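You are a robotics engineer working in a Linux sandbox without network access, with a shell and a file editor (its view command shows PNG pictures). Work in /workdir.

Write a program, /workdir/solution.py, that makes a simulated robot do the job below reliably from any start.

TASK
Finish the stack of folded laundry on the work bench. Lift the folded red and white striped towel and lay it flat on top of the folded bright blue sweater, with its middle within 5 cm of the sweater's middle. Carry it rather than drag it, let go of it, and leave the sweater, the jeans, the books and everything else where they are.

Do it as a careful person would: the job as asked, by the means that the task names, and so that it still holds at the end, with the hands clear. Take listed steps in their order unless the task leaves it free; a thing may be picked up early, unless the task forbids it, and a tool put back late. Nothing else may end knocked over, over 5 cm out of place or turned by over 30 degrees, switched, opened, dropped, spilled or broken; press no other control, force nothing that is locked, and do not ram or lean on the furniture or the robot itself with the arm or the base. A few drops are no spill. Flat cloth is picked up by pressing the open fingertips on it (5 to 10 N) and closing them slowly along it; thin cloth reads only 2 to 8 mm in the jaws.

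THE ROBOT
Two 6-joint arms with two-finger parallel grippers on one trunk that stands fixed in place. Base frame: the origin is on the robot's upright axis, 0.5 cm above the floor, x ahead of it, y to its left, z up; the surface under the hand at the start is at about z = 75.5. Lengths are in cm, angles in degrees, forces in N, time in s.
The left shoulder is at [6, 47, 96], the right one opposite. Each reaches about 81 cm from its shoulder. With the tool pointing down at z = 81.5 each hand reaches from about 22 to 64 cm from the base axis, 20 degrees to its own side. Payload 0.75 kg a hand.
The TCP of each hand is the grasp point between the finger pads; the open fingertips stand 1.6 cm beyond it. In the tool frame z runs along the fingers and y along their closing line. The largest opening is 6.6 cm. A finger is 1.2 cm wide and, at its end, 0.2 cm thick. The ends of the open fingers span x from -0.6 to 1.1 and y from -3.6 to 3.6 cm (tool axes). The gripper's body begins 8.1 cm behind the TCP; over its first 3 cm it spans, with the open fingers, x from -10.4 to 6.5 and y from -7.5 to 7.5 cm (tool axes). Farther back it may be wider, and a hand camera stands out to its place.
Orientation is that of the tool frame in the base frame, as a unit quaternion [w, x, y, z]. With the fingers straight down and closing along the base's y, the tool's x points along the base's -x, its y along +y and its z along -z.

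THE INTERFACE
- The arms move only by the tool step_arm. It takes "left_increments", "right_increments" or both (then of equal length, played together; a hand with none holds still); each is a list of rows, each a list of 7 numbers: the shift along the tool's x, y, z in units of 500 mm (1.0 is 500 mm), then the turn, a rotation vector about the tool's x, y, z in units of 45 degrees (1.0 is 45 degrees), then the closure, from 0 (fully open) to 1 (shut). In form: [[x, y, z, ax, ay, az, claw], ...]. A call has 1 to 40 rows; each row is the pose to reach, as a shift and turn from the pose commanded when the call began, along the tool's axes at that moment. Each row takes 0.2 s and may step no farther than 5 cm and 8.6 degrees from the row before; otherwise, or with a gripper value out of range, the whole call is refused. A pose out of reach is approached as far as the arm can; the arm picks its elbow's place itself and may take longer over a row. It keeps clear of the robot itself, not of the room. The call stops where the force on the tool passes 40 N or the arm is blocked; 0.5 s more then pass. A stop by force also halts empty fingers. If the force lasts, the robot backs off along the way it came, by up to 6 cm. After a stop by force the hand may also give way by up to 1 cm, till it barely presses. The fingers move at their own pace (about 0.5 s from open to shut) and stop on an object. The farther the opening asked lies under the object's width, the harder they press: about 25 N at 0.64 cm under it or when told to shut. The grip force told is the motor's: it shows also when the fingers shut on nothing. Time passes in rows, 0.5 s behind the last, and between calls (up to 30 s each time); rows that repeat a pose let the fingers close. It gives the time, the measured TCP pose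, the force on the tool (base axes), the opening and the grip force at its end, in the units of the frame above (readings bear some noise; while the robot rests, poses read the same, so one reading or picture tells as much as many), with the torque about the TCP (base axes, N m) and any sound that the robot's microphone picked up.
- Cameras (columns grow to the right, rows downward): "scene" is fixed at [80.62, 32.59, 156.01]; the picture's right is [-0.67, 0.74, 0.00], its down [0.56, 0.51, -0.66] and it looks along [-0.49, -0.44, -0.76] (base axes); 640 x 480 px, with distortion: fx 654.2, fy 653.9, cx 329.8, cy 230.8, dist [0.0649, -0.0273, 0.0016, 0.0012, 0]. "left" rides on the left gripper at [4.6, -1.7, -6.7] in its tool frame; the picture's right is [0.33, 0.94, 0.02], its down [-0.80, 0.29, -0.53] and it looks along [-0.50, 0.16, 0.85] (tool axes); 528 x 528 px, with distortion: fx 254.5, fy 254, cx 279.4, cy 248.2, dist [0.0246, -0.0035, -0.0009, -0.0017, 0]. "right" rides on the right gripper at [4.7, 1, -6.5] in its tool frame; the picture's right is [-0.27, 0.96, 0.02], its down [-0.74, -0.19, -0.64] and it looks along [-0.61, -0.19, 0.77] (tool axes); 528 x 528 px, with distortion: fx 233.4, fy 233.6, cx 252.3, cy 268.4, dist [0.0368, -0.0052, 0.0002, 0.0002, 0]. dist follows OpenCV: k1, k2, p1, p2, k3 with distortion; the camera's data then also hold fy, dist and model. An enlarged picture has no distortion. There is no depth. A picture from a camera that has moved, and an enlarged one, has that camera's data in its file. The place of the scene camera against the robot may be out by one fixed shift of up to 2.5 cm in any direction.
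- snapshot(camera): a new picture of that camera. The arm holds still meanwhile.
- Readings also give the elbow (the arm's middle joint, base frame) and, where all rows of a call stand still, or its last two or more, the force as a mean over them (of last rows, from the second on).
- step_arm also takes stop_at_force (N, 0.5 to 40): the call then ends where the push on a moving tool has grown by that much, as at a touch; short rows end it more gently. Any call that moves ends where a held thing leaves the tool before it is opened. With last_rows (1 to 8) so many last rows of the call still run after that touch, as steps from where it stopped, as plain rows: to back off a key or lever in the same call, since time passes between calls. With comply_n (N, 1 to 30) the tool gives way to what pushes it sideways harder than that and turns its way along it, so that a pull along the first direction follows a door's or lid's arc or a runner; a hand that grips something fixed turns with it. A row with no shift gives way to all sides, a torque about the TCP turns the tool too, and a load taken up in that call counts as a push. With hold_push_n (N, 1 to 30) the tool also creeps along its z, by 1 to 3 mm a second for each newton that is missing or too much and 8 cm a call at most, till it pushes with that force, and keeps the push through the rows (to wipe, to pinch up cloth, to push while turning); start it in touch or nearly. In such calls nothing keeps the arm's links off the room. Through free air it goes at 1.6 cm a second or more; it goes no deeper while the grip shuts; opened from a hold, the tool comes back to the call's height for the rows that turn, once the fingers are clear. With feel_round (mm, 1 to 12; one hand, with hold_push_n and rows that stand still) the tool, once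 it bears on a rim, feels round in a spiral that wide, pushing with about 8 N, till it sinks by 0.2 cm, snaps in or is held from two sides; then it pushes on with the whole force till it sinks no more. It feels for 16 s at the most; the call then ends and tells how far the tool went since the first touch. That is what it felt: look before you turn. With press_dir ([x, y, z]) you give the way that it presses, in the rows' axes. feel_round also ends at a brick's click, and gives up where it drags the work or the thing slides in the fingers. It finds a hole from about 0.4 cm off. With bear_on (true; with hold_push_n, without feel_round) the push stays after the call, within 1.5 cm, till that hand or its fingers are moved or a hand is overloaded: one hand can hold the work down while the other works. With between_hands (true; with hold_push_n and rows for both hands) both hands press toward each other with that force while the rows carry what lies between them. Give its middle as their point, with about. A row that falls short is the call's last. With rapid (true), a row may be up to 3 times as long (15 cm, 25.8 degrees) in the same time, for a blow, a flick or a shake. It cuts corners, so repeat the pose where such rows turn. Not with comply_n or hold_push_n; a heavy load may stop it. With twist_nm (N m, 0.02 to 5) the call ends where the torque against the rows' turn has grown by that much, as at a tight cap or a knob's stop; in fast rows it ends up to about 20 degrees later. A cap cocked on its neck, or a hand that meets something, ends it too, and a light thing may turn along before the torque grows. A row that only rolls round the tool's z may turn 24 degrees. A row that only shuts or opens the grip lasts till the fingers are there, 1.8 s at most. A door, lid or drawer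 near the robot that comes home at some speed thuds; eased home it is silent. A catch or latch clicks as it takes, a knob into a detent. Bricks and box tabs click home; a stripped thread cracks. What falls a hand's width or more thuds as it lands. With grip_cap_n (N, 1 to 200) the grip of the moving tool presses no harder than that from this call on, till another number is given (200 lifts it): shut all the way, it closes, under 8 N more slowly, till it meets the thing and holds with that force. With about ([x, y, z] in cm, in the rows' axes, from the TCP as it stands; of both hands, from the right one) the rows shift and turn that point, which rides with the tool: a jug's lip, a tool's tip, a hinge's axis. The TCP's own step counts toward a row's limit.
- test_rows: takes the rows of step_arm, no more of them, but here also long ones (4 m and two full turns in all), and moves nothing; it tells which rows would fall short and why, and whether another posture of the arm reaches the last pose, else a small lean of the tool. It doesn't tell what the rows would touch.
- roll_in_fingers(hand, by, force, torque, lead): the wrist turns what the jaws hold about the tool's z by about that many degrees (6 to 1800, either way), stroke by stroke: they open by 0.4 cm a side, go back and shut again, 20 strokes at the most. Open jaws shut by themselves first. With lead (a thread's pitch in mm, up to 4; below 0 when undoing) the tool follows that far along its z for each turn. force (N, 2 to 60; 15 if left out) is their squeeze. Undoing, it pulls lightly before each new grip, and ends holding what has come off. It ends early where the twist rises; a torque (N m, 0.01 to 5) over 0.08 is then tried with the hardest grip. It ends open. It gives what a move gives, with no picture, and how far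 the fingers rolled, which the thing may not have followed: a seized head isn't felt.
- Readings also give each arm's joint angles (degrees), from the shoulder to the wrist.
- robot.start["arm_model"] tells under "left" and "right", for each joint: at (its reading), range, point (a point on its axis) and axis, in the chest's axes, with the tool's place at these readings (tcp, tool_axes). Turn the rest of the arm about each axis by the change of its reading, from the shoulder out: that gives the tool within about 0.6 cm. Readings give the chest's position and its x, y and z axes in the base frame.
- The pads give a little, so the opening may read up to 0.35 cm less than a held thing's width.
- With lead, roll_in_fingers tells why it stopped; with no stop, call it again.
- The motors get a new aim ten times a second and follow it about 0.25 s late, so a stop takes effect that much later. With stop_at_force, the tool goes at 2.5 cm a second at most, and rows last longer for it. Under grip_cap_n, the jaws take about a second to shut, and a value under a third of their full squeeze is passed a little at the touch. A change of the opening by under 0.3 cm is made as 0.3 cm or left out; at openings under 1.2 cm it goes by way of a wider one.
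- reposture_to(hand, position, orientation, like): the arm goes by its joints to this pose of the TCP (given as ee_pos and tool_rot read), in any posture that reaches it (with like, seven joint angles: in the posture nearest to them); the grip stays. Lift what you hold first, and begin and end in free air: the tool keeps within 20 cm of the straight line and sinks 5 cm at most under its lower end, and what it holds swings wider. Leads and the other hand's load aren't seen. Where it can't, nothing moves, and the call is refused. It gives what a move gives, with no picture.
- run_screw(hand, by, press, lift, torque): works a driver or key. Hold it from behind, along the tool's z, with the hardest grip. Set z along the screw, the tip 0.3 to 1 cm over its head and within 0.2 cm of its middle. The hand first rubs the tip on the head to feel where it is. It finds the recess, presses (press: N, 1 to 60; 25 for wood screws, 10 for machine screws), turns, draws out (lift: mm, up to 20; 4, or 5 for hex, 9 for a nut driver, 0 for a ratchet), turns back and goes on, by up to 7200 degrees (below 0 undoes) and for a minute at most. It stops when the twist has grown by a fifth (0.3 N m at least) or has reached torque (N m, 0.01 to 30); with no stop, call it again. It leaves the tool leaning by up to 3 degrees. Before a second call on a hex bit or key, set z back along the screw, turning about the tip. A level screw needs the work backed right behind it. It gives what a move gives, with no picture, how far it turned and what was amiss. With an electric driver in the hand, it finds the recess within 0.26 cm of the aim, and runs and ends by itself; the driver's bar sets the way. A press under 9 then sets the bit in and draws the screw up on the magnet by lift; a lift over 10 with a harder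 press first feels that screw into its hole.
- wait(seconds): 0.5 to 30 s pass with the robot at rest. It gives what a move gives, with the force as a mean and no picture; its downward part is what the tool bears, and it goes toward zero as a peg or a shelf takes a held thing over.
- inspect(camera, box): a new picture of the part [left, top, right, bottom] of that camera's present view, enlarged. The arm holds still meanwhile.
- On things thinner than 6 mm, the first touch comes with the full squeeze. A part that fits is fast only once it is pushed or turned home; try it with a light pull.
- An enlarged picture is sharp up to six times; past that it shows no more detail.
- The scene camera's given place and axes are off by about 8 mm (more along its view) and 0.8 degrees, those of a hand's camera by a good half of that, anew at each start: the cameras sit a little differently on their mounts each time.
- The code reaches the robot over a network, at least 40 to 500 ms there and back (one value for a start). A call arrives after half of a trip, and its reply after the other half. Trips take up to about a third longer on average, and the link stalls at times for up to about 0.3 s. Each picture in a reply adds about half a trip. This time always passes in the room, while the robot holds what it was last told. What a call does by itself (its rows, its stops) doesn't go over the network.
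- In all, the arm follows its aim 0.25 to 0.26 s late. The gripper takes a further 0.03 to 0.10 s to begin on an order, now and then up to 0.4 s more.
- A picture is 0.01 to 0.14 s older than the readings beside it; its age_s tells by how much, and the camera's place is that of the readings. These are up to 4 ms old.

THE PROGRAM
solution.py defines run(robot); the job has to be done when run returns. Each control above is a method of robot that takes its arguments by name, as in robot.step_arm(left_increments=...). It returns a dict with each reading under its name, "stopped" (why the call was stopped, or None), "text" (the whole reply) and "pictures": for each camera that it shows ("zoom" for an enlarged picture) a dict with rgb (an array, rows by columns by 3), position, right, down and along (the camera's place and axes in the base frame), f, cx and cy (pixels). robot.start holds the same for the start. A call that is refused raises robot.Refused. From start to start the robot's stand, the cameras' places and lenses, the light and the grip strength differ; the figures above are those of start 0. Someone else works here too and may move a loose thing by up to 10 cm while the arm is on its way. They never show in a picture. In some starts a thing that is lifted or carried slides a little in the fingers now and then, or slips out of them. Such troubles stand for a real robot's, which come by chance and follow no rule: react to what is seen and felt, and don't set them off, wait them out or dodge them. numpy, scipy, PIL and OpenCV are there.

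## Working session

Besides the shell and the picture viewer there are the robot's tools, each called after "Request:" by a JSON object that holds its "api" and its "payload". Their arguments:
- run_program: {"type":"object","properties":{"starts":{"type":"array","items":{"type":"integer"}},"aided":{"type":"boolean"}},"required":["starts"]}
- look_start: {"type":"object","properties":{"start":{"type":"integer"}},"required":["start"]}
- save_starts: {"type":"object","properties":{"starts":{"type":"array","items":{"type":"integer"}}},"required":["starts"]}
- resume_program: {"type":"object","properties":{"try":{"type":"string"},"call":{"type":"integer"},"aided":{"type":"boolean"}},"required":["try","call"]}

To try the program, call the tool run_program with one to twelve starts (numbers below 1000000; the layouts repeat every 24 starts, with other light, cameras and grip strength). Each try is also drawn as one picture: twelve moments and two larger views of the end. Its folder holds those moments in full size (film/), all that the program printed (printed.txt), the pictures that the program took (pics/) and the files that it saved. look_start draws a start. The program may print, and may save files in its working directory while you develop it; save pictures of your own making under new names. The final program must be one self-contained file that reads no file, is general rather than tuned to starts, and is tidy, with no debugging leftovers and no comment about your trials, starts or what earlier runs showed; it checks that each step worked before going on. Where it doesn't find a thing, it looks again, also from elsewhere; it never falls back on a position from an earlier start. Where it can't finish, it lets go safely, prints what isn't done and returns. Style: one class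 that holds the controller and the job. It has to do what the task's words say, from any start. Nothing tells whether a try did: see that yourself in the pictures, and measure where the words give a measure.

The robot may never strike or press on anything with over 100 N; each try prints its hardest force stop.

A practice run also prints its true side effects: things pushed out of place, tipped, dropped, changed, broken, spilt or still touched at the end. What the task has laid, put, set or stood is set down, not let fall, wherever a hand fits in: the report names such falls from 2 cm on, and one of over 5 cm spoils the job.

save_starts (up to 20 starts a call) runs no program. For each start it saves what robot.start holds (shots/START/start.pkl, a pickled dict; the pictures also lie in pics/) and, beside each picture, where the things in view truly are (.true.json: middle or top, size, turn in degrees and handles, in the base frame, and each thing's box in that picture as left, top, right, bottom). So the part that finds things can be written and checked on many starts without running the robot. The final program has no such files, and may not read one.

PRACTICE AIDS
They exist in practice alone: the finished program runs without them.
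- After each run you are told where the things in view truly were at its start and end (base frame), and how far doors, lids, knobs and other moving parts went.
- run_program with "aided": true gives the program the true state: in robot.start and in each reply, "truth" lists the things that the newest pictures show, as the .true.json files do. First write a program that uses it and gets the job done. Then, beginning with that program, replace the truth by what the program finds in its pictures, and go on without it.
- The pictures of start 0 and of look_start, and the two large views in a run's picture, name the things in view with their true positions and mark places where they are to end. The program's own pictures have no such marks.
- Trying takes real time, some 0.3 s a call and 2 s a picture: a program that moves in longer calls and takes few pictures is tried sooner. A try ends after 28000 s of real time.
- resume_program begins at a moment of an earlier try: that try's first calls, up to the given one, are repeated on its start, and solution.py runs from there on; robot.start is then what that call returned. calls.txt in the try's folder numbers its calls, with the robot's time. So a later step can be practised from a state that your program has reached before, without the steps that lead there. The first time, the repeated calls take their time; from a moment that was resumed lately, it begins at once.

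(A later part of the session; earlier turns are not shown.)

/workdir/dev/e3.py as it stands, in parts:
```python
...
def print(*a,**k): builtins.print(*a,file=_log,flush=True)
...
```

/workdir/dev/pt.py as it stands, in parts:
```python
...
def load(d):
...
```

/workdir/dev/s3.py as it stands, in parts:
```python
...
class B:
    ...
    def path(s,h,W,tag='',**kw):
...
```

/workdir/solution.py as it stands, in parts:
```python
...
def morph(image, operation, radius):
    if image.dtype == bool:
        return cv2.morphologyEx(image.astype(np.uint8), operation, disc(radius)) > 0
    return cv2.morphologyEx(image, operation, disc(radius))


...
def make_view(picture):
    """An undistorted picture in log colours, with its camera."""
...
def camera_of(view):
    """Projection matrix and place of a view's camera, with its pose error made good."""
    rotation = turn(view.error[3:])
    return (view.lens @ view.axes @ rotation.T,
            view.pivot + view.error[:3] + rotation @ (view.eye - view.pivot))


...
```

Request:
{"api": "run_program", "payload": {"starts": [1024,1025,1026,1027,1028,1029,1030,1031,1032,1033,1034,1035]}}

```text
start 1024: the program ran to its end; ended at 51 s after 33 calls; force stops 0; side effects: none; picture: runs/024_start1024/film.png
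truly, at the start (base frame, cm): folded tea towel middle [48.8, -8.9, 89.6], turned -7.0 degrees; folded sweater middle [51.1, 21.0, 82.7], turned -96.0 degrees; book middle [48.9, -7.9, 87.2], turned 180.0 degrees; book middle [48.9, -7.9, 84.2], turned 0.0 degrees; book middle [48.9, -7.9, 81.2], turned 180.0 degrees; book middle [48.9, -7.9, 78.2], turned 0.0 degrees; recipe card middle [37.7, -31.5, 76.9], turned -87.0 degrees; cassette middle [54.3, -24.6, 77.2], turned -140.0 degrees; recipe card middle [29.2, -35.0, 76.9], turned -85.0 degrees; folded jeans middle [50.7, 17.0, 78.3], turned -96.0 degrees; right bench drawer middle [44.4, -13.0, 65.2], slid to 0.0 (shut 0.0, open 32.0); rubber stamp middle [68.4, -7.0, 80.6], turned -43.0 degrees; disc player play key middle [66.3, -30.4, 80.8], slid to -0.0 (shut 0.0, open 0.2)
truly, at the end (base frame, cm): folded tea towel middle [51.4, 21.1, 86.4], turned -10.0 degrees; folded sweater middle [51.1, 21.0, 82.7], turned -96.0 degrees; recipe card middle [29.2, -35.0, 76.9], turned -85.0 degrees; recipe card middle [37.7, -31.5, 76.9], turned -87.0 degrees; book middle [48.9, -8.1, 87.2], turned -180.0 degrees; book middle [48.9, -7.9, 84.2], turned 0.0 degrees; folded jeans middle [50.7, 17.0, 78.3], turned -96.0 degrees; book middle [48.9, -7.9, 81.2], turned 180.0 degrees; cassette middle [54.3, -24.6, 77.2], turned -140.0 degrees; book middle [48.9, -7.9, 78.2], turned 0.0 degrees; cassette middle [51.4, -43.4, 77.2], turned -88.0 degrees
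truly, parts that move: right bench drawer slides from 0 (shut) to 320 (open) mm: 0 at the start, 0 to 0 on the way, 0 at the end; disc player play key slides from 0 (shut) to 2 (open) mm: -0 at the start, -0 to -0 on the way, -0 at the end; disc player open catch slides from 0 (shut) to 6 (open) mm: -0 at the start, -0 to -0 on the way, -0 at the end; disc player skip key slides from 0 (shut) to 2 (open) mm: -0 at the start, -0 to -0 on the way, -0 at the end
Done: the towel lies 0.2 cm from the sweater's middle.

start 1025: the program ran to its end; ended at 56 s after 35 calls; force stops 0; side effects: none; picture: runs/024_start1025/film.png
truly, at the start (base frame, cm): folded tea towel middle [46.5, -6.5, 88.1], turned -94.0 degrees; folded sweater middle [46.8, 21.3, 81.3], turned -89.0 degrees; book middle [46.3, -7.2, 85.8], turned -168.0 degrees; book middle [46.3, -7.2, 82.8], turned 12.0 degrees; book middle [46.3, -7.2, 79.8], turned -168.0 degrees; book middle [46.3, -7.2, 76.8], turned 12.0 degrees; recipe card middle [39.7, -32.3, 75.4], turned -84.0 degrees; folded jeans middle [46.9, 17.2, 76.9], turned -89.0 degrees; cassette middle [58.4, -25.8, 75.8], turned -68.0 degrees; right bench drawer middle [44.4, -13.3, 63.8], slid to 0.0 (shut 0.0, open 32.0); recipe card middle [31.3, -41.2, 75.4], turned -97.0 degrees
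truly, at the end (base frame, cm): folded tea towel middle [46.2, 19.9, 84.9], turned -82.0 degrees; folded sweater middle [46.8, 21.2, 81.3], turned -89.0 degrees; recipe card middle [31.3, -41.2, 75.4], turned -97.0 degrees; recipe card middle [39.7, -32.3, 75.4], turned -84.0 degrees; book middle [46.3, -7.4, 85.8], turned -168.0 degrees; book middle [46.3, -7.2, 82.8], turned 12.0 degrees; book middle [46.3, -7.2, 79.8], turned -168.0 degrees; book middle [46.3, -7.2, 76.8], turned 12.0 degrees; folded jeans middle [46.9, 17.2, 76.9], turned -89.0 degrees
truly, parts that move: right bench drawer slides from 0 (shut) to 320 (open) mm: 0 at the start, 0 to 0 on the way, 0 at the end; disc player play key slides from 0 (shut) to 2 (open) mm: -0 at the start, -0 to -0 on the way, -0 at the end; disc player open catch slides from 0 (shut) to 6 (open) mm: -0 at the start, -0 to -0 on the way, -0 at the end
Done: the towel lies 0.7 cm from the sweater's middle.

start 1026: the program ran to its end; ended at 62 s after 34 calls; force stops 0; side effects: none; picture: runs/024_start1026/film.png
truly, at the start (base frame, cm): folded tea towel middle [48.8, -9.1, 89.3], turned 13.0 degrees; folded sweater middle [48.3, 17.1, 82.4], turned -88.0 degrees; fabric mist bottle middle [49.9, -76.2, 119.6], turned -98.0 degrees; bandage roll middle [51.2, -97.9, 90.3], turned -86.0 degrees; crease spray bottle middle [56.4, -91.9, 97.3], turned -102.0 degrees; folded jeans middle [48.4, 13.1, 78.0], turned -88.0 degrees; eject key middle [60.8, -68.9, 90.9], slid to -0.0 (shut 0.0, open 0.8); sanitiser spray bottle middle [56.6, -98.8, 97.1], turned -108.0 degrees; radio rewind key middle [63.5, -69.7, 97.5], slid to -0.0 (shut 0.0, open 0.2); book middle [49.1, -9.9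, 87.0], turned -178.0 degrees; radio volume dial middle [64.5, -68.9, 103.2], turned to 0.0 degrees (shut 0.0, open 270.0); book middle [49.1, -9.9, 84.0], turned 2.0 degrees; radio cassette player middle [67.9, -76.8, 99.4], turned -88.0 degrees; book middle [49.1, -9.9, 81.0], turned -178.0 degrees; radio play key middle [67.7, -69.5, 97.5], slid to -0.0 (shut 0.0, open 0.2); cassette tray middle [67.8, -72.9, 92.5], slid to 0.03 (shut 0.0, open 8.6)
truly, at the end (base frame, cm): folded tea towel middle [48.5, 16.6, 86.2], turned 17.0 degrees; folded sweater middle [48.3, 17.1, 82.4], turned -88.0 degrees; fabric mist bottle middle [49.9, -76.2, 119.6], turned -98.0 degrees; bandage roll middle [51.2, -97.9, 90.3], turned -86.0 degrees; crease spray bottle middle [56.4, -91.9, 97.3], turned -102.0 degrees; eject key middle [60.8, -68.9, 90.9], slid to -0.0 (shut 0.0, open 0.8); sanitiser spray bottle middle [56.6, -98.8, 97.1], turned -108.0 degrees; radio rewind key middle [63.5, -69.7, 97.5], slid to -0.0 (shut 0.0, open 0.2); radio volume dial middle [64.5, -68.9, 103.2], turned to 0.0 degrees (shut 0.0, open 270.0); folded jeans middle [48.4, 13.1, 78.0], turned -88.0 degrees; radio cassette player middle [67.9, -76.8, 99.4], turned -88.0 degrees; radio play key middle [67.7, -69.5, 97.5], slid to -0.0 (shut 0.0, open 0.2); cassette tray middle [67.8, -72.9, 92.5], slid to 0.03 (shut 0.0, open 8.6); recipe card middle [44.4, -44.8, 76.6], turned -104.0 degrees; book middle [49.0, -9.8, 87.0], turned -178.0 degrees; radio tuning dial middle [70.9, -68.8, 103.2], turned to 0.0 degrees (shut 0.0, open 280.0)
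truly, parts that move: eject key slides from 0 (shut) to 8 (open) mm: -0 at the start, -0 to -0 on the way, -0 at the end; radio rewind key slides from 0 (shut) to 2 (open) mm: -0 at the start, -0 to -0 on the way, -0 at the end; radio volume dial turns from 0 (shut) to 270 (open) degrees: 0 at the start, 0 to 0 on the way, 0 at the end; radio play key slides from 0 (shut) to 2 (open) mm: -0 at the start, -0 to -0 on the way, -0 at the end; cassette tray slides from 0 (shut) to 86 (open) mm: 0.3 at the start, 0.3 to 0.3 on the way, 0.3 at the end; radio tuning dial turns from 0 (shut) to 280 (open) degrees: 0 at the start, 0 to 0 on the way, 0 at the end
Done: the towel lies 0.6 cm from the sweater's middle.

start 1027: the program ran to its end; ended at 60 s after 34 calls; force stops 0; side effects: none; picture: runs/024_start1027/film.png
truly, at the start (base frame, cm): folded tea towel middle [43.1, -8.2, 89.1], turned -91.0 degrees; folded sweater middle [44.7, 19.0, 82.3], turned -90.0 degrees; book middle [43.6, -9.4, 86.9], turned -173.0 degrees; book middle [43.6, -9.4, 83.9], turned 7.0 degrees; book middle [43.6, -9.4, 80.9], turned -173.0 degrees; book middle [43.6, -9.4, 77.9], turned 7.0 degrees; cassette middle [51.1, -28.8, 76.8], turned -100.0 degrees; folded jeans middle [44.7, 15.0, 77.9], turned -90.0 degrees; rubber stamp middle [62.1, -9.2, 80.3], turned -39.0 degrees; recipe card middle [37.4, -40.9, 76.5], turned -107.0 degrees; recipe card middle [27.1, -40.8, 76.5], turned -94.0 degrees; disc player play key middle [64.9, -30.6, 80.4], slid to -0.0 (shut 0.0, open 0.2); disc player skip key middle [64.9, -33.5, 80.4], slid to -0.0 (shut 0.0, open 0.2); disc player open catch middle [67.4, -31.1, 81.1], slid to -0.0 (shut 0.0, open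 0.6)
truly, at the end (base frame, cm): folded tea towel middle [44.1, 18.4, 86.0], turned -84.0 degrees; folded sweater middle [44.7, 19.0, 82.3], turned -90.0 degrees; recipe card middle [27.1, -40.8, 76.5], turned -94.0 degrees; book middle [43.6, -9.4, 86.9], turned -173.0 degrees; recipe card middle [37.4, -40.9, 76.5], turned -107.0 degrees; book middle [43.6, -9.4, 83.9], turned 7.0 degrees; book middle [43.6, -9.4, 80.9], turned -173.0 degrees; book middle [43.6, -9.4, 77.9], turned 7.0 degrees; cassette middle [51.1, -28.8, 76.8], turned -100.0 degrees; folded jeans middle [44.7, 15.0, 77.9], turned -90.0 degrees; cassette middle [51.3, -45.0, 76.8], turned -82.0 degrees; right bench drawer middle [41.4, -15.4, 64.9], slid to 0.0 (shut 0.0, open 32.0)
truly, parts that move: disc player play key slides from 0 (shut) to 2 (open) mm: -0 at the start, -0 to -0 on the way, -0 at the end; disc player skip key slides from 0 (shut) to 2 (open) mm: -0 at the start, -0 to -0 on the way, -0 at the end; disc player open catch slides from 0 (shut) to 6 (open) mm: -0 at the start, -0 to -0 on the way, -0 at the end; right bench drawer slides from 0 (shut) to 320 (open) mm: 0 at the start, 0 to 0 on the way, 0 at the end
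Done: the towel lies 0.4 cm from the sweater's middle.

start 1028: the program ran to its end; ended at 55 s after 34 calls; force stops 0; side effects: none; picture: runs/024_start1028/film.png
truly, at the start (base frame, cm): folded tea towel middle [48.9, -5.5, 88.9], turned -121.0 degrees; folded sweater middle [51.5, 20.7, 82.0], turned -96.0 degrees; book middle [48.6, -6.1, 86.5], turned 171.0 degrees; book middle [48.6, -6.1, 83.5], turned -9.0 degrees; book middle [48.6, -6.1, 80.5], turned 174.0 degrees; book middle [48.6, -6.1, 77.5], turned -6.0 degrees; recipe card middle [41.3, -34.7, 76.1], turned -96.0 degrees; right bench drawer middle [44.7, -13.2, 64.5], slid to 0.0 (shut 0.0, open 32.0); cassette middle [56.6, -27.9, 76.4], turned -124.0 degrees; recipe card middle [29.0, -38.1, 76.1], turned -105.0 degrees; folded jeans middle [51.0, 16.8, 77.6], turned -96.0 degrees; rubber stamp middle [70.1, -5.5, 79.9], turned -61.0 degrees; disc player play key middle [66.6, -30.7, 80.1], slid to -0.0 (shut 0.0, open 0.2)
truly, at the end (base frame, cm): folded tea towel middle [51.1, 20.7, 85.7], turned -114.0 degrees; folded sweater middle [51.5, 20.7, 82.0], turned -96.0 degrees; recipe card middle [29.0, -38.1, 76.1], turned -105.0 degrees; recipe card middle [41.3, -34.7, 76.1], turned -96.0 degrees; book middle [48.6, -6.2, 86.5], turned 171.0 degrees; book middle [48.6, -6.1, 83.5], turned -9.0 degrees; book middle [48.6, -6.1, 80.5], turned 174.0 degrees; book middle [48.6, -6.1, 77.5], turned -6.0 degrees; folded jeans middle [51.0, 16.8, 77.6], turned -96.0 degrees; cassette middle [51.6, -43.6, 76.4], turned -88.0 degrees; cassette middle [56.6, -27.9, 76.4], turned -124.0 degrees
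truly, parts that move: right bench drawer slides from 0 (shut) to 320 (open) mm: 0 at the start, 0 to 0 on the way, 0 at the end; disc player play key slides from 0 (shut) to 2 (open) mm: -0 at the start, -0 to -0 on the way, -0 at the end; disc player open catch slides from 0 (shut) to 6 (open) mm: -0 at the start, -0 to -0 on the way, -0 at the end
Done: the towel lies 0.3 cm from the sweater's middle.

start 1029: the program ran to its end; ended at 68 s after 34 calls; force stops 0; side effects: none; picture: runs/024_start1029/film.png
truly, at the start (base frame, cm): folded tea towel middle [46.2, -11.0, 88.9], turned 79.0 degrees; folded sweater middle [46.3, 18.6, 82.1], turned -89.0 degrees; crease spray bottle middle [53.9, -90.4, 96.9], turned -103.0 degrees; bandage roll middle [48.7, -96.4, 90.1], turned -87.0 degrees; folded jeans middle [46.4, 14.6, 77.7], turned -89.0 degrees; eject key middle [58.5, -67.5, 90.6], slid to -0.0 (shut 0.0, open 0.8); sanitiser spray bottle middle [54.1, -97.3, 96.8], turned -109.0 degrees; book middle [46.2, -11.0, 86.6], turned 169.0 degrees; book middle [46.2, -11.0, 83.6], turned -9.0 degrees; book middle [46.2, -11.0, 80.6], turned 171.0 degrees; radio cassette player middle [65.5, -75.3, 99.1], turned -89.0 degrees; cassette tray middle [65.4, -71.5, 92.2], slid to 0.03 (shut 0.0, open 8.6); book middle [46.2, -11.0, 77.6], turned -9.0 degrees; recipe card middle [44.3, -43.7, 76.2], turned -77.0 degrees
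truly, at the end (base frame, cm): folded tea towel middle [45.9, 17.7, 85.8], turned 90.0 degrees; folded sweater middle [46.3, 18.6, 82.1], turned -89.0 degrees; crease spray bottle middle [53.9, -90.4, 96.9], turned -103.0 degrees; bandage roll middle [48.7, -96.4, 90.1], turned -87.0 degrees; eject key middle [58.5, -67.5, 90.6], slid to -0.0 (shut 0.0, open 0.8); sanitiser spray bottle middle [54.1, -97.3, 96.8], turned -109.0 degrees; radio cassette player middle [65.5, -75.3, 99.1], turned -89.0 degrees; cassette tray middle [65.4, -71.5, 92.2], slid to 0.03 (shut 0.0, open 8.6); folded jeans middle [46.4, 14.6, 77.7], turned -89.0 degrees; recipe card middle [44.3, -43.7, 76.2], turned -77.0 degrees
truly, parts that move: eject key slides from 0 (shut) to 8 (open) mm: -0 at the start, -0 to -0 on the way, -0 at the end; cassette tray slides from 0 (shut) to 86 (open) mm: 0.3 at the start, 0.3 to 0.3 on the way, 0.3 at the end; radio rewind key slides from 0 (shut) to 2 (open) mm: -0 at the start, -0 to -0 on the way, -0 at the end; disc player play key slides from 0 (shut) to 2 (open) mm: -0 at the start, -0 to -0 on the way, -0 at the end; radio volume dial turns from 0 (shut) to 270 (open) degrees: 0 at the start, 0 to 0 on the way, 0 at the end
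Done: the towel lies 0.1 cm from the sweater's middle.

start 1030: the program ran to its end; ended at 64 s after 34 calls; force stops 0; side effects: none; picture: runs/024_start1030/film.png
truly, at the start (base frame, cm): folded tea towel middle [48.8, -9.1, 88.0], turned -109.0 degrees; folded sweater middle [48.6, 17.8, 81.2], turned -88.0 degrees; book middle [49.3, -9.2, 85.8], turned -178.0 degrees; book middle [49.3, -9.2, 82.8], turned 2.0 degrees; book middle [49.3, -9.2, 79.8], turned -178.0 degrees; book middle [49.3, -9.2, 76.8], turned 2.0 degrees; folded jeans middle [48.7, 13.8, 76.8], turned -88.0 degrees; recipe card middle [44.7, -36.2, 75.4], turned -98.0 degrees; rubber stamp middle [66.8, -6.8, 79.2], turned -102.0 degrees; cassette middle [57.6, -30.5, 75.7], turned -90.0 degrees; right bench drawer middle [46.4, -16.8, 63.8], slid to 0.0 (shut 0.0, open 32.0); recipe card middle [35.5, -41.8, 75.4], turned -86.0 degrees
truly, at the end (base frame, cm): folded tea towel middle [48.3, 17.6, 84.9], turned -113.0 degrees; folded sweater middle [48.6, 17.8, 81.2], turned -88.0 degrees; recipe card middle [35.5, -41.8, 75.4], turned -86.0 degrees; recipe card middle [44.7, -36.2, 75.4], turned -98.0 degrees; book middle [49.3, -9.3, 85.8], turned -178.0 degrees; book middle [49.3, -9.2, 82.8], turned 2.0 degrees; book middle [49.3, -9.2, 79.8], turned -178.0 degrees; folded jeans middle [48.7, 13.8, 76.8], turned -88.0 degrees; book middle [49.3, -9.2, 76.8], turned 2.0 degrees
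truly, parts that move: right bench drawer slides from 0 (shut) to 320 (open) mm: 0 at the start, 0 to 0 on the way, 0 at the end; disc player play key slides from 0 (shut) to 2 (open) mm: -0 at the start, -0 to -0 on the way, -0 at the end; disc player open catch slides from 0 (shut) to 6 (open) mm: -0 at the start, -0 to -0 on the way, -0 at the end
Done: the towel lies 0.6 cm from the sweater's middle.

start 1031: the program ran to its end; ended at 64 s after 33 calls; force stops 0; side effects: none; picture: runs/024_start1031/film.png
truly, at the start (base frame, cm): folded tea towel middle [44.8, -10.8, 89.8], turned -159.0 degrees; folded sweater middle [45.2, 18.5, 82.9], turned -91.0 degrees; book middle [44.8, -9.5, 87.4], turned -167.0 degrees; book middle [44.8, -9.5, 84.4], turned 13.0 degrees; book middle [44.8, -9.5, 81.4], turned -167.0 degrees; book middle [44.8, -9.5, 78.4], turned 13.0 degrees; folded jeans middle [45.2, 14.5, 78.5], turned -91.0 degrees; cassette middle [46.8, -29.1, 77.4], turned -52.0 degrees; recipe card middle [37.8, -37.0, 77.1], turned -72.0 degrees; rubber stamp middle [66.1, -6.0, 80.8], turned -113.0 degrees; recipe card middle [27.3, -40.9, 77.1], turned -79.0 degrees; disc player play key middle [65.1, -31.3, 81.0], slid to -0.0 (shut 0.0, open 0.2)
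truly, at the end (base frame, cm): folded tea towel middle [44.7, 18.8, 86.6], turned -171.0 degrees; folded sweater middle [45.2, 18.5, 82.9], turned -91.0 degrees; recipe card middle [27.3, -40.9, 77.1], turned -79.0 degrees; recipe card middle [37.8, -37.0, 77.1], turned -72.0 degrees; book middle [44.9, -9.6, 87.4], turned -167.0 degrees; book middle [44.8, -9.5, 84.4], turned 13.0 degrees; cassette middle [46.8, -29.1, 77.4], turned -52.0 degrees; book middle [44.8, -9.5, 81.4], turned -167.0 degrees; book middle [44.8, -9.5, 78.4], turned 13.0 degrees; folded jeans middle [45.2, 14.5, 78.5], turned -91.0 degrees; right bench drawer middle [41.7, -16.0, 65.5], slid to 0.0 (shut 0.0, open 32.0); cassette middle [51.4, -45.6, 77.4], turned -83.0 degrees
truly, parts that move: disc player play key slides from 0 (shut) to 2 (open) mm: -0 at the start, -0 to -0 on the way, -0 at the end; disc player open catch slides from 0 (shut) to 6 (open) mm: -0 at the start, -0 to -0 on the way, -0 at the end; disc player skip key slides from 0 (shut) to 2 (open) mm: -0 at the start, -0 to -0 on the way, -0 at the end; right bench drawer slides from 0 (shut) to 320 (open) mm: 0 at the start, 0 to 0 on the way, 0 at the end
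Done: the towel lies 0.6 cm from the sweater's middle.

start 1032: the program ran to its end; ended at 56 s after 33 calls; force stops 0; side effects: none; picture: runs/024_start1032/film.png
truly, at the start (base frame, cm): folded tea towel middle [51.7, -17.1, 88.4], turned -6.0 degrees; folded sweater middle [51.4, 11.4, 81.5], turned -92.0 degrees; fabric mist bottle middle [46.7, -81.8, 118.7], turned -102.0 degrees; folded jeans middle [51.2, 7.4, 77.1], turned -92.0 degrees; spray head middle [52.4, -97.4, 98.9], turned -106.0 degrees; crease spray bottle middle [52.2, -97.9, 96.3], turned -106.0 degrees; bandage roll middle [46.7, -103.6, 89.5], turned -90.0 degrees; eject key middle [58.2, -75.3, 90.0], slid to -0.0 (shut 0.0, open 0.8); book middle [51.0, -17.6, 86.0], turned 168.0 degrees; radio rewind key middle [60.8, -76.2, 96.5], slid to -0.0 (shut 0.0, open 0.2); radio volume dial middle [61.8, -75.6, 102.2], turned to 0.0 degrees (shut 0.0, open 270.0); spray head middle [52.8, -104.1, 98.9], turned -112.0 degrees; book middle [51.0, -17.6, 83.0], turned -12.0 degrees; spray trigger middle [54.6, -102.9, 105.7], turned to -0.0 degrees (shut 0.0, open 20.0); sanitiser spray bottle middle [52.0, -104.8, 96.2], turned -112.0 degrees; book middle [51.0, -17.6, 80.0], turned 168.0 degrees
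truly, at the end (base frame, cm): folded tea towel middle [51.6, 11.0, 85.2], turned -22.0 degrees; folded sweater middle [51.4, 11.4, 81.5], turned -92.0 degrees; fabric mist bottle middle [46.7, -81.8, 118.7], turned -102.0 degrees; spray head middle [52.4, -97.4, 98.9], turned -106.0 degrees; crease spray bottle middle [52.2, -97.9, 96.3], turned -106.0 degrees; bandage roll middle [46.7, -103.6, 89.5], turned -90.0 degrees; eject key middle [58.2, -75.3, 90.0], slid to -0.0 (shut 0.0, open 0.8); radio rewind key middle [60.8, -76.2, 96.5], slid to -0.0 (shut 0.0, open 0.2); radio volume dial middle [61.8, -75.6, 102.2], turned to 0.0 degrees (shut 0.0, open 270.0); spray head middle [52.8, -104.1, 98.9], turned -112.0 degrees; spray trigger middle [54.6, -102.9, 105.7], turned to -0.0 degrees (shut 0.0, open 20.0); sanitiser spray bottle middle [52.0, -104.8, 96.2], turned -112.0 degrees; radio cassette player middle [64.7, -83.6, 98.5], turned -92.0 degrees; radio play key middle [65.0, -76.4, 96.5], slid to -0.0 (shut 0.0, open 0.2); folded jeans middle [51.2, 7.4, 77.1], turned -92.0 degrees; recipe card middle [33.5, -47.7, 75.6], turned -90.0 degrees
truly, parts that move: eject key slides from 0 (shut) to 8 (open) mm: -0 at the start, -0 to -0 on the way, -0 at the end; radio rewind key slides from 0 (shut) to 2 (open) mm: -0 at the start, -0 to -0 on the way, -0 at the end; radio volume dial turns from 0 (shut) to 270 (open) degrees: 0 at the start, 0 to 0 on the way, 0 at the end; spray trigger turns from 0 (shut) to 20 (open) degrees: -0 at the start, -0 to -0 on the way, -0 at the end; radio play key slides from 0 (shut) to 2 (open) mm: -0 at the start, -0 to -0 on the way, -0 at the end; right bench drawer slides from 0 (shut) to 320 (open) mm: 0 at the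 start, 0 to 0 on the way, 0 at the end; disc player play key slides from 0 (shut) to 2 (open) mm: -0 at the start, -0 to -0 on the way, -0 at the end; disc player open catch slides from 0 (shut) to 6 (open) mm: -0 at the start, -0 to -0 on the way, -0 at the end
Done: the towel lies 0.6 cm from the sweater's middle.

start 1033: the program ran to its end; ended at 50 s after 32 calls; force stops 0; side effects: none; picture: runs/024_start1033/film.png
truly, at the start (base frame, cm): folded tea towel middle [49.6, -8.6, 88.1], turned 47.0 degrees; folded sweater middle [49.6, 18.5, 81.3], turned -88.0 degrees; folded jeans middle [49.8, 14.5, 76.9], turned -88.0 degrees; bandage roll middle [54.2, -96.5, 89.4], turned -86.0 degrees; crease spray bottle middle [59.2, -90.4, 96.1], turned -102.0 degrees; book middle [50.7, -8.5, 85.8], turned -178.0 degrees; book middle [50.7, -8.5, 82.8], turned 2.0 degrees; eject key middle [63.4, -67.4, 89.8], slid to -0.0 (shut 0.0, open 0.8); sanitiser spray bottle middle [59.6, -97.3, 96.0], turned -108.0 degrees; book middle [50.7, -8.5, 79.8], turned -178.0 degrees; book middle [50.7, -8.5, 76.8], turned 2.0 degrees; radio cassette player middle [70.5, -75.1, 98.3], turned -88.0 degrees; recipe card middle [36.2, -42.1, 75.4], turned -73.0 degrees; sponge middle [77.7, 21.5, 76.9]
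truly, at the end (base frame, cm): folded tea towel middle [49.5, 18.1, 85.0], turned 28.0 degrees; folded sweater middle [49.6, 18.5, 81.3], turned -88.0 degrees; bandage roll middle [54.2, -96.5, 89.4], turned -86.0 degrees; crease spray bottle middle [59.2, -90.4, 96.1], turned -102.0 degrees; eject key middle [63.4, -67.4, 89.8], slid to -0.0 (shut 0.0, open 0.8); sanitiser spray bottle middle [59.6, -97.3, 96.0], turned -108.0 degrees; folded jeans middle [49.8, 14.5, 76.9], turned -88.0 degrees; radio cassette player middle [70.5, -75.1, 98.3], turned -88.0 degrees; recipe card middle [36.2, -42.1, 75.4], turned -73.0 degrees; book middle [50.8, -8.6, 85.8], turned -177.0 degrees
truly, parts that move: eject key slides from 0 (shut) to 8 (open) mm: -0 at the start, -0 to -0 on the way, -0 at the end; cassette tray slides from 0 (shut) to 86 (open) mm: 0.3 at the start, 0.3 to 0.3 on the way, 0.3 at the end; right bench drawer slides from 0 (shut) to 320 (open) mm: 0 at the start, 0 to 0 on the way, 0 at the end; disc player play key slides from 0 (shut) to 2 (open) mm: -0 at the start, -0 to -0 on the way, -0 at the end; radio rewind key slides from 0 (shut) to 2 (open) mm: -0 at the start, -0 to -0 on the way, -0 at the end
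Done: the towel lies 0.9 cm from the sweater's middle.

start 1034: the program ran to its end; ended at 58 s after 35 calls; force stops 0; side effects: none; picture: runs/024_start1034/film.png
truly, at the start (base frame, cm): folded tea towel middle [50.9, -7.0, 88.2], turned -89.0 degrees; folded sweater middle [50.5, 21.1, 81.3], turned -89.0 degrees; fabric mist bottle middle [51.2, -72.3, 118.5], turned -99.0 degrees; spray trigger middle [57.6, -83.7, 105.9], turned to -0.0 degrees (shut 0.0, open 20.0); bandage roll middle [52.3, -93.9, 89.4], turned -87.0 degrees; crease spray bottle middle [57.6, -88.0, 96.2], turned -103.0 degrees; spray head middle [57.7, -87.5, 98.7], turned -103.0 degrees; sanitiser spray bottle middle [57.7, -94.9, 96.0], turned -109.0 degrees; folded jeans middle [50.6, 17.1, 76.9], turned -89.0 degrees; spray trigger middle [50.7, -75.5, 127.0], turned to -0.0 degrees (shut 0.0, open 20.0); metal button middle [51.7, -101.5, 87.5], turned -89.0 degrees; spray head middle [51.0, -73.2, 120.8], turned -99.0 degrees; radio cassette player middle [69.2, -73.0, 98.4], turned -89.0 degrees; book middle [50.2, -7.2, 85.9], turned 171.0 degrees; book middle [50.2, -7.2, 82.9], turned -9.0 degrees; book middle [50.2, -7.2, 79.9], turned 171.0 degrees
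truly, at the end (base frame, cm): folded tea towel middle [50.5, 20.4, 85.0], turned -87.0 degrees; folded sweater middle [50.5, 21.1, 81.3], turned -89.0 degrees; fabric mist bottle middle [51.2, -72.3, 118.5], turned -99.0 degrees; spray trigger middle [57.6, -83.7, 105.9], turned to -0.0 degrees (shut 0.0, open 20.0); bandage roll middle [52.3, -93.9, 89.4], turned -87.0 degrees; crease spray bottle middle [57.6, -88.0, 96.2], turned -103.0 degrees; spray head middle [57.7, -87.5, 98.7], turned -103.0 degrees; sanitiser spray bottle middle [57.7, -94.9, 96.0], turned -109.0 degrees; spray trigger middle [50.7, -75.5, 127.0], turned to -0.0 degrees (shut 0.0, open 20.0); metal button middle [51.7, -101.5, 87.5], turned -89.0 degrees; spray head middle [51.0, -73.2, 120.8], turned -99.0 degrees; radio cassette player middle [69.2, -73.0, 98.4], turned -89.0 degrees; book middle [50.2, -7.2, 85.9], turned 171.0 degrees; folded jeans middle [50.6, 17.1, 76.9], turned -89.0 degrees; book middle [50.2, -7.2, 82.9], turned -9.0 degrees
truly, parts that move: spray trigger turns from 0 (shut) to 20 (open) degrees: -0 at the start, -0 to -0 on the way, -0 at the end; spray trigger turns from 0 (shut) to 20 (open) degrees: -0 at the start, -0 to -0 on the way, -0 at the end; spray trigger turns from 0 (shut) to 20 (open) degrees: -0 at the start, -0 to -0 on the way, -0 at the end; right bench drawer slides from 0 (shut) to 320 (open) mm: 0 at the start, 0 to 0 on the way, 0 at the end; left bench drawer slides from 0 (shut) to 320 (open) mm: 0 at the start, 0 to 0 on the way, 0 at the end; eject key slides from 0 (shut) to 8 (open) mm: -0 at the start, -0 to -0 on the way, -0 at the end
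Done: the towel lies 1.3 cm from the sweater's middle.

start 1035: the program ran to its end; ended at 57 s after 33 calls; force stops 0; side effects: none; picture: runs/024_start1035/film.png
truly, at the start (base frame, cm): folded tea towel middle [46.1, -8.0, 89.7], turned -78.0 degrees; folded sweater middle [45.4, 18.6, 82.9], turned -89.0 degrees; folded jeans middle [45.4, 14.6, 78.5], turned -89.0 degrees; fabric mist bottle middle [45.4, -74.7, 120.1], turned -99.0 degrees; spray trigger middle [51.8, -86.2, 107.4], turned to -0.0 degrees (shut 0.0, open 20.0); crease spray bottle middle [51.7, -90.5, 97.7], turned -103.0 degrees; spray head middle [51.9, -90.0, 100.3], turned -103.0 degrees; bandage roll middle [46.4, -96.4, 91.0], turned -87.0 degrees; book middle [45.7, -8.4, 87.4], turned -179.0 degrees; sanitiser spray bottle middle [51.8, -97.4, 97.6], turned -109.0 degrees; book middle [45.7, -8.4, 84.4], turned 1.0 degrees; spray trigger middle [44.9, -78.0, 128.5], turned to -0.0 degrees (shut 0.0, open 20.0); spray head middle [52.5, -96.6, 100.3], turned -109.0 degrees; spray trigger middle [54.4, -95.3, 107.1], turned to -0.0 degrees (shut 0.0, open 20.0); spray head middle [45.3, -75.7, 122.4], turned -99.0 degrees; book middle [45.7, -8.4, 81.4], turned -179.0 degrees
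truly, at the end (base frame, cm): folded tea towel middle [45.3, 19.0, 86.5], turned -68.0 degrees; folded sweater middle [45.4, 18.6, 82.9], turned -89.0 degrees; fabric mist bottle middle [45.4, -74.7, 120.1], turned -99.0 degrees; spray trigger middle [51.8, -86.2, 107.4], turned to -0.0 degrees (shut 0.0, open 20.0); crease spray bottle middle [51.7, -90.5, 97.7], turned -103.0 degrees; spray head middle [51.9, -90.0, 100.3], turned -103.0 degrees; bandage roll middle [46.4, -96.4, 91.0], turned -87.0 degrees; sanitiser spray bottle middle [51.8, -97.4, 97.6], turned -109.0 degrees; spray trigger middle [44.9, -78.0, 128.5], turned to -0.0 degrees (shut 0.0, open 20.0); spray head middle [52.5, -96.6, 100.3], turned -109.0 degrees; spray trigger middle [54.4, -95.3, 107.1], turned to -0.0 degrees (shut 0.0, open 20.0); spray head middle [45.3, -75.7, 122.4], turned -99.0 degrees; metal button middle [45.7, -103.9, 89.1], turned -89.0 degrees; radio cassette player middle [63.4, -75.6, 99.9], turned -89.0 degrees; anti-static spray can middle [55.2, -101.6, 91.9], turned -69.0 degrees; book middle [45.7, -8.4, 87.4], turned -179.0 degrees
truly, parts that move: spray trigger turns from 0 (shut) to 20 (open) degrees: -0 at the start, -0 to -0 on the way, -0 at the end; spray trigger turns from 0 (shut) to 20 (open) degrees: -0 at the start, -0 to -0 on the way, -0 at the end; spray trigger turns from 0 (shut) to 20 (open) degrees: -0 at the start, -0 to -0 on the way, -0 at the end; eject key slides from 0 (shut) to 8 (open) mm: -0 at the start, -0 to -0 on the way, -0 at the end; radio rewind key slides from 0 (shut) to 2 (open) mm: -0 at the start, -0 to -0 on the way, -0 at the end; spray trigger turns from 0 (shut) to 20 (open) degrees: -0 at the start, -0 to -0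 on the way, -0 at the end
Done: the towel lies 0.9 cm from the sweater's middle.
```

```bash
cd /workdir && cat dev/vis.py dev/ctl.py > dev/good_v1.py && cat > dev/lg.py <<'E'
import sys,pickle,re,numpy as np
for d in sys.argv[1:]:
    D=pickle.load(open(d+'/rec.pkl','rb')); L=open(d+'/log.txt').read()
    g=re.search(r"GRIP (\{.*\})",L); g=eval(g.group(1)) if g else {}
    R=[(w,o) for n,w,o in D['rec'] if n=='step_arm']
    ws=[o['left_width'] for w,o in R if 'shut_jaws' in w or 'carry' in w]
    F=max(R,key=lambda r:np.linalg.norm(r[1]['left_ft_force']))
    print(d[-4:],[g.get(k) for k in ('azimuth','pitch','offset','depth')],'w',ws,'clear',re.findall(r"CLEAR (\w)",L),'Fmax',round(np.linalg.norm(F[1]['left_ft_force'])),F[0].split('/')[-2], [ [f"{m[1]}/{m[2]}" for m in eval(x)[-2:]] for x in re.findall(r"MATCH (.*)",L)])
E
python dev/lg.py runs/023_* runs/024_* | tr -d "'"
```

```text
1023 [-82.9, 22, 0.0, 1.5] w [1.32, 1.19, 1.19] clear [T] Fmax 20 grip_towel [[34/48, 47/58], [33/44, 70/83], [30/39, 57/66]]
1024 [-91.0, 22, -3.25, 0.42] w [1.15, 1.07, 1.07] clear [T] Fmax 22 look_at [[35/48, 76/97], [38/48, 77/98], [37/48, 85/96]]
1025 [-101.42, 22, 0.0, 1.5] w [1.13, 1.03, 1.01] clear [T] Fmax 25 grip_towel [[37/48, 57/67], [33/45, 55/65], [30/38, 45/50]]
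1026 [-96.0, 22, 0.0, 1.5] w [1.3, 1.16, 1.16] clear [T] Fmax 28 grip_towel [[33/48, 70/84], [29/43, 71/82], [30/39, 59/62]]
1027 [-99.52, 22, 0.0, 1.5] w [1.08, 0.96, 0.96] clear [T] Fmax 23 grip_towel [[34/48, 81/99], [27/34, 63/70], [25/33, 51/55]]
1028 [-101.77, 22, 0.0, 1.5] w [1.23, 1.1, 1.1] clear [T] Fmax 25 grip_towel [[34/48, 71/91], [27/37, 54/63], [25/34, 44/50]]
1029 [-100.16, 22, -0.25, 1.3] w [1.33, 1.18, 1.18] clear [T] Fmax 28 grip_towel [[34/47, 56/75], [34/48, 71/84], [31/45, 48/57]]
1030 [-80.36, 22, 0.0, 1.5] w [1.09, 0.99, 0.99] clear [T] Fmax 23 look_at [[33/48, 61/78], [31/42, 77/90], [26/37, 53/62]]
1031 [-80.02, 22, 5.0, 0.28] w [1.05, 1.01, 1.03] clear [T] Fmax 21 look_at [[35/46, 55/72], [17/25, 53/63], [14/24, 44/47]]
1032 [-75.62, 22, 1.75, 1.34] w [1.25, 1.05, 1.05] clear [T] Fmax 29 grip_towel [[37/48, 61/81], [37/48, 73/92], [28/41, 29/33]]
1033 [-72.16, 22, 0.25, 1.49] w [1.22, 1.12, 1.12] clear [T] Fmax 19 lay_towel [[34/48, 70/91], [35/48, 85/107], [35/43, 71/82]]
1034 [-88.77, 22, 2.5, 1.42] w [1.13, 1.04, 1.04] clear [T] Fmax 28 grip_towel [[38/48, 69/81], [27/34, 62/73], [24/32, 37/42]]
1035 [-101.97, 22, 0.0, 1.5] w [1.06, 0.95, 0.95] clear [T] Fmax 28 grip_towel [[37/48, 62/78], [31/43, 67/75], [19/37, 52/57]]
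```

```bash
cd /workdir && cat > dev/tr.py <<'E'
import sys,pickle,numpy as np,cv2
sys.path.insert(0,'.')
from solution import *
np.set_printoptions(precision=1,suppress=True,linewidth=200)
def top_view(view, centre, reach, scale):
    matrix, eye = camera_of(view)
    corner = centre - [reach, reach, 0]
    warp = matrix @ np.column_stack([[1 / scale, 0, 0], [0, 1 / scale, 0], corner - eye])
    size = (round(2 * reach * scale),) * 2
    colours = cv2.warpPerspective(view.colours, warp, size, flags=cv2.INTER_LINEAR | cv2.WARP_INVERSE_MAP)
    rows, columns = np.indices(size)
    colours[warp[2, 0] * columns + warp[2, 1] * rows + warp[2, 2] < 1] = 0
    return colours, warp
dbg=[]
def sweater_shift(before, now, centre, scale=3, keep=False):
    red, green, blue = cv2.split(top_view(before, centre, 28, scale)[0])
    bare = morph((blue < red) & (red > np.median(red) - 0.3), cv2.MORPH_OPEN, scale)
    red, green, blue = cv2.split(top_view(now, centre, 40, scale)[0])
    cloth = morph((blue - red > 0.33) & (blue - green > 0.08), cv2.MORPH_OPEN, scale)
    clashes = cv2.matchTemplate(np.float32(cloth), np.float32(bare), cv2.TM_CCORR).T / scale ** 2
    shifts = np.indices(clashes.shape).reshape(2, -1).T / scale - 12
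    if keep:
        a=np.clip(np.exp(top_view(before, centre, 28, scale)[0])-8,0,255); b=np.clip(np.exp(top_view(now, centre, 28, scale)[0])-8,0,255)
        c=np.dstack([bare,0*bare,cloth[12*scale:-12*scale,12*scale:-12*scale]])*255
        dbg.append(np.vstack([a,b,c]).astype(np.uint8))
    return shifts[np.argmin(clashes.ravel() + 5 * np.linalg.norm(shifts, axis=1))]
for d in sys.argv[1:]:
    D=pickle.load(open(d+'/rec.pkl','rb'))
    P=[(w,o['pictures']['scene']) for n,w,o in D['rec'] if 'scene' in o.get('pictures',{})]
    N=[p for w,p in P if w=='carry']
    if not N: continue
    before=make_view(P[0][1]); now=make_view(N[0])
    import re
    c=np.array(re.search(r"CARRY.*\[(.*)\]",open(d+'/log.txt').read()).group(1).split(),float)[:3]; c[2]=83
    out=[sweater_shift(before,now,c,keep=True)]
    e=now.eye.copy()
    for s in ([7,0,0],[-7,0,0],[0,7,0],[0,-5,0]):
        now.eye=now.pivot=e+s; out.append(sweater_shift(before,now,c)-s[:2])
    print(d[-6:],*out)
rows=[np.hstack(dbg[i:i+8]+[0*dbg[0]]*(8-len(dbg[i:i+8]))) for i in range(0,len(dbg),8)]
cv2.imwrite('dev/v.png',np.vstack(rows)[...,::-1])
E
python dev/tr.py runs/02[234]_* runs/013_*
```

```text
tart38 [ 0. -1.] [-3.  -1.7] [ 0.7 -1.3] [-1.  -2.7] [-0.3 -1. ]
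rt1023 [ 0. -1.] [-2.  -2.3] [ 0.3 -2. ] [-0.7 -4. ] [ 0. -1.]
rt1024 [0. 0.] [-0.3  0.3] [0.3 0.3] [ 0.  -0.3] [0.3 1.7]
rt1025 [0. 0.] [-7.  -0.7] [ 3.3 -0.7] [ 0. -6.] [0.  0.3]
rt1026 [0. 0.] [-0.3  0. ] [0.3 0. ] [0. 0.] [0.  0.3]
rt1027 [0. 0.] [-6.  -4.3] [11.   0.3] [-0.3 -7. ] [0.  0.3]
rt1028 [0. 0.] [-2.7 -2.3] [12.  -0.7] [-0.3 -6.3] [0.  0.3]
rt1029 [0. 0.] [0. 0.] [0. 0.] [ 0. -7.] [0.  0.3]
rt1030 [ 0.  -0.3] [-0.3 -0.7] [ 0.7 -1. ] [ 0.3 -2. ] [ 0.  -0.3]
rt1031 [0. 0.] [-0.3  0.3] [ 0.3 -0.3] [ 0.3 -0.3] [-0.3  0.7]
rt1032 [-0.3 -0.3] [-10.7   0.7] [-0.3 -0.3] [-0.3 -0.3] [-0.3 -0.3]
rt1033 [0. 0.] [-0.3  0.3] [0.3 0.3] [0. 0.] [0.  0.7]
rt1034 [ 0.  -0.3] [-3.7 -1. ] [ 0.7 -0.7] [-0.7 -1.3] [ 0.  -0.3]
rt1035 [ 0.  -1.3] [-3. -2.] [ 0.7 -2. ] [-0.7 -3. ] [ 0.  -1.3]
rt1003 [0. 0.] [-0.7  0.7] [0.3 0. ] [0. 0.] [-1.   2.3]
rt1004 [0. 0.] [-7.  0.] [0.3 0. ] [-0.3 -1.3] [0. 0.]
rt1005 [0. 0.] [-0.3  0. ] [0.3 0. ] [-0.3 -3. ] [0.  0.3]
rt1006 [0. 0.] [-7.  -0.7] [0.3 0. ] [ 0.  -0.3] [0.  0.3]
rt1007 [0. 0.] [-0.7  0. ] [0.3 0. ] [0. 0.] [0.  0.3]
rt1008 [ 0.  -0.7] [ 0.  -0.7] [ 0.3 -0.7] [ 0.3 -1. ] [ 0.  -0.7]
rt1009 [0. 0.] [0. 0.] [0. 0.] [ 0. -1.] [0.  0.3]
rt1010 [0. 0.] [-1.3  0. ] [2.3 0. ] [0. 0.] [0.  0.3]
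rt1011 [-0.3 -1.3] [-2.3 -2. ] [ 0.3 -1.7] [-1. -3.] [-0.7 -1.3]
rt1012 [0. 3.] [-19.    0.7] [0.  3.3] [  0.3 -11.7] [0. 5.]
```

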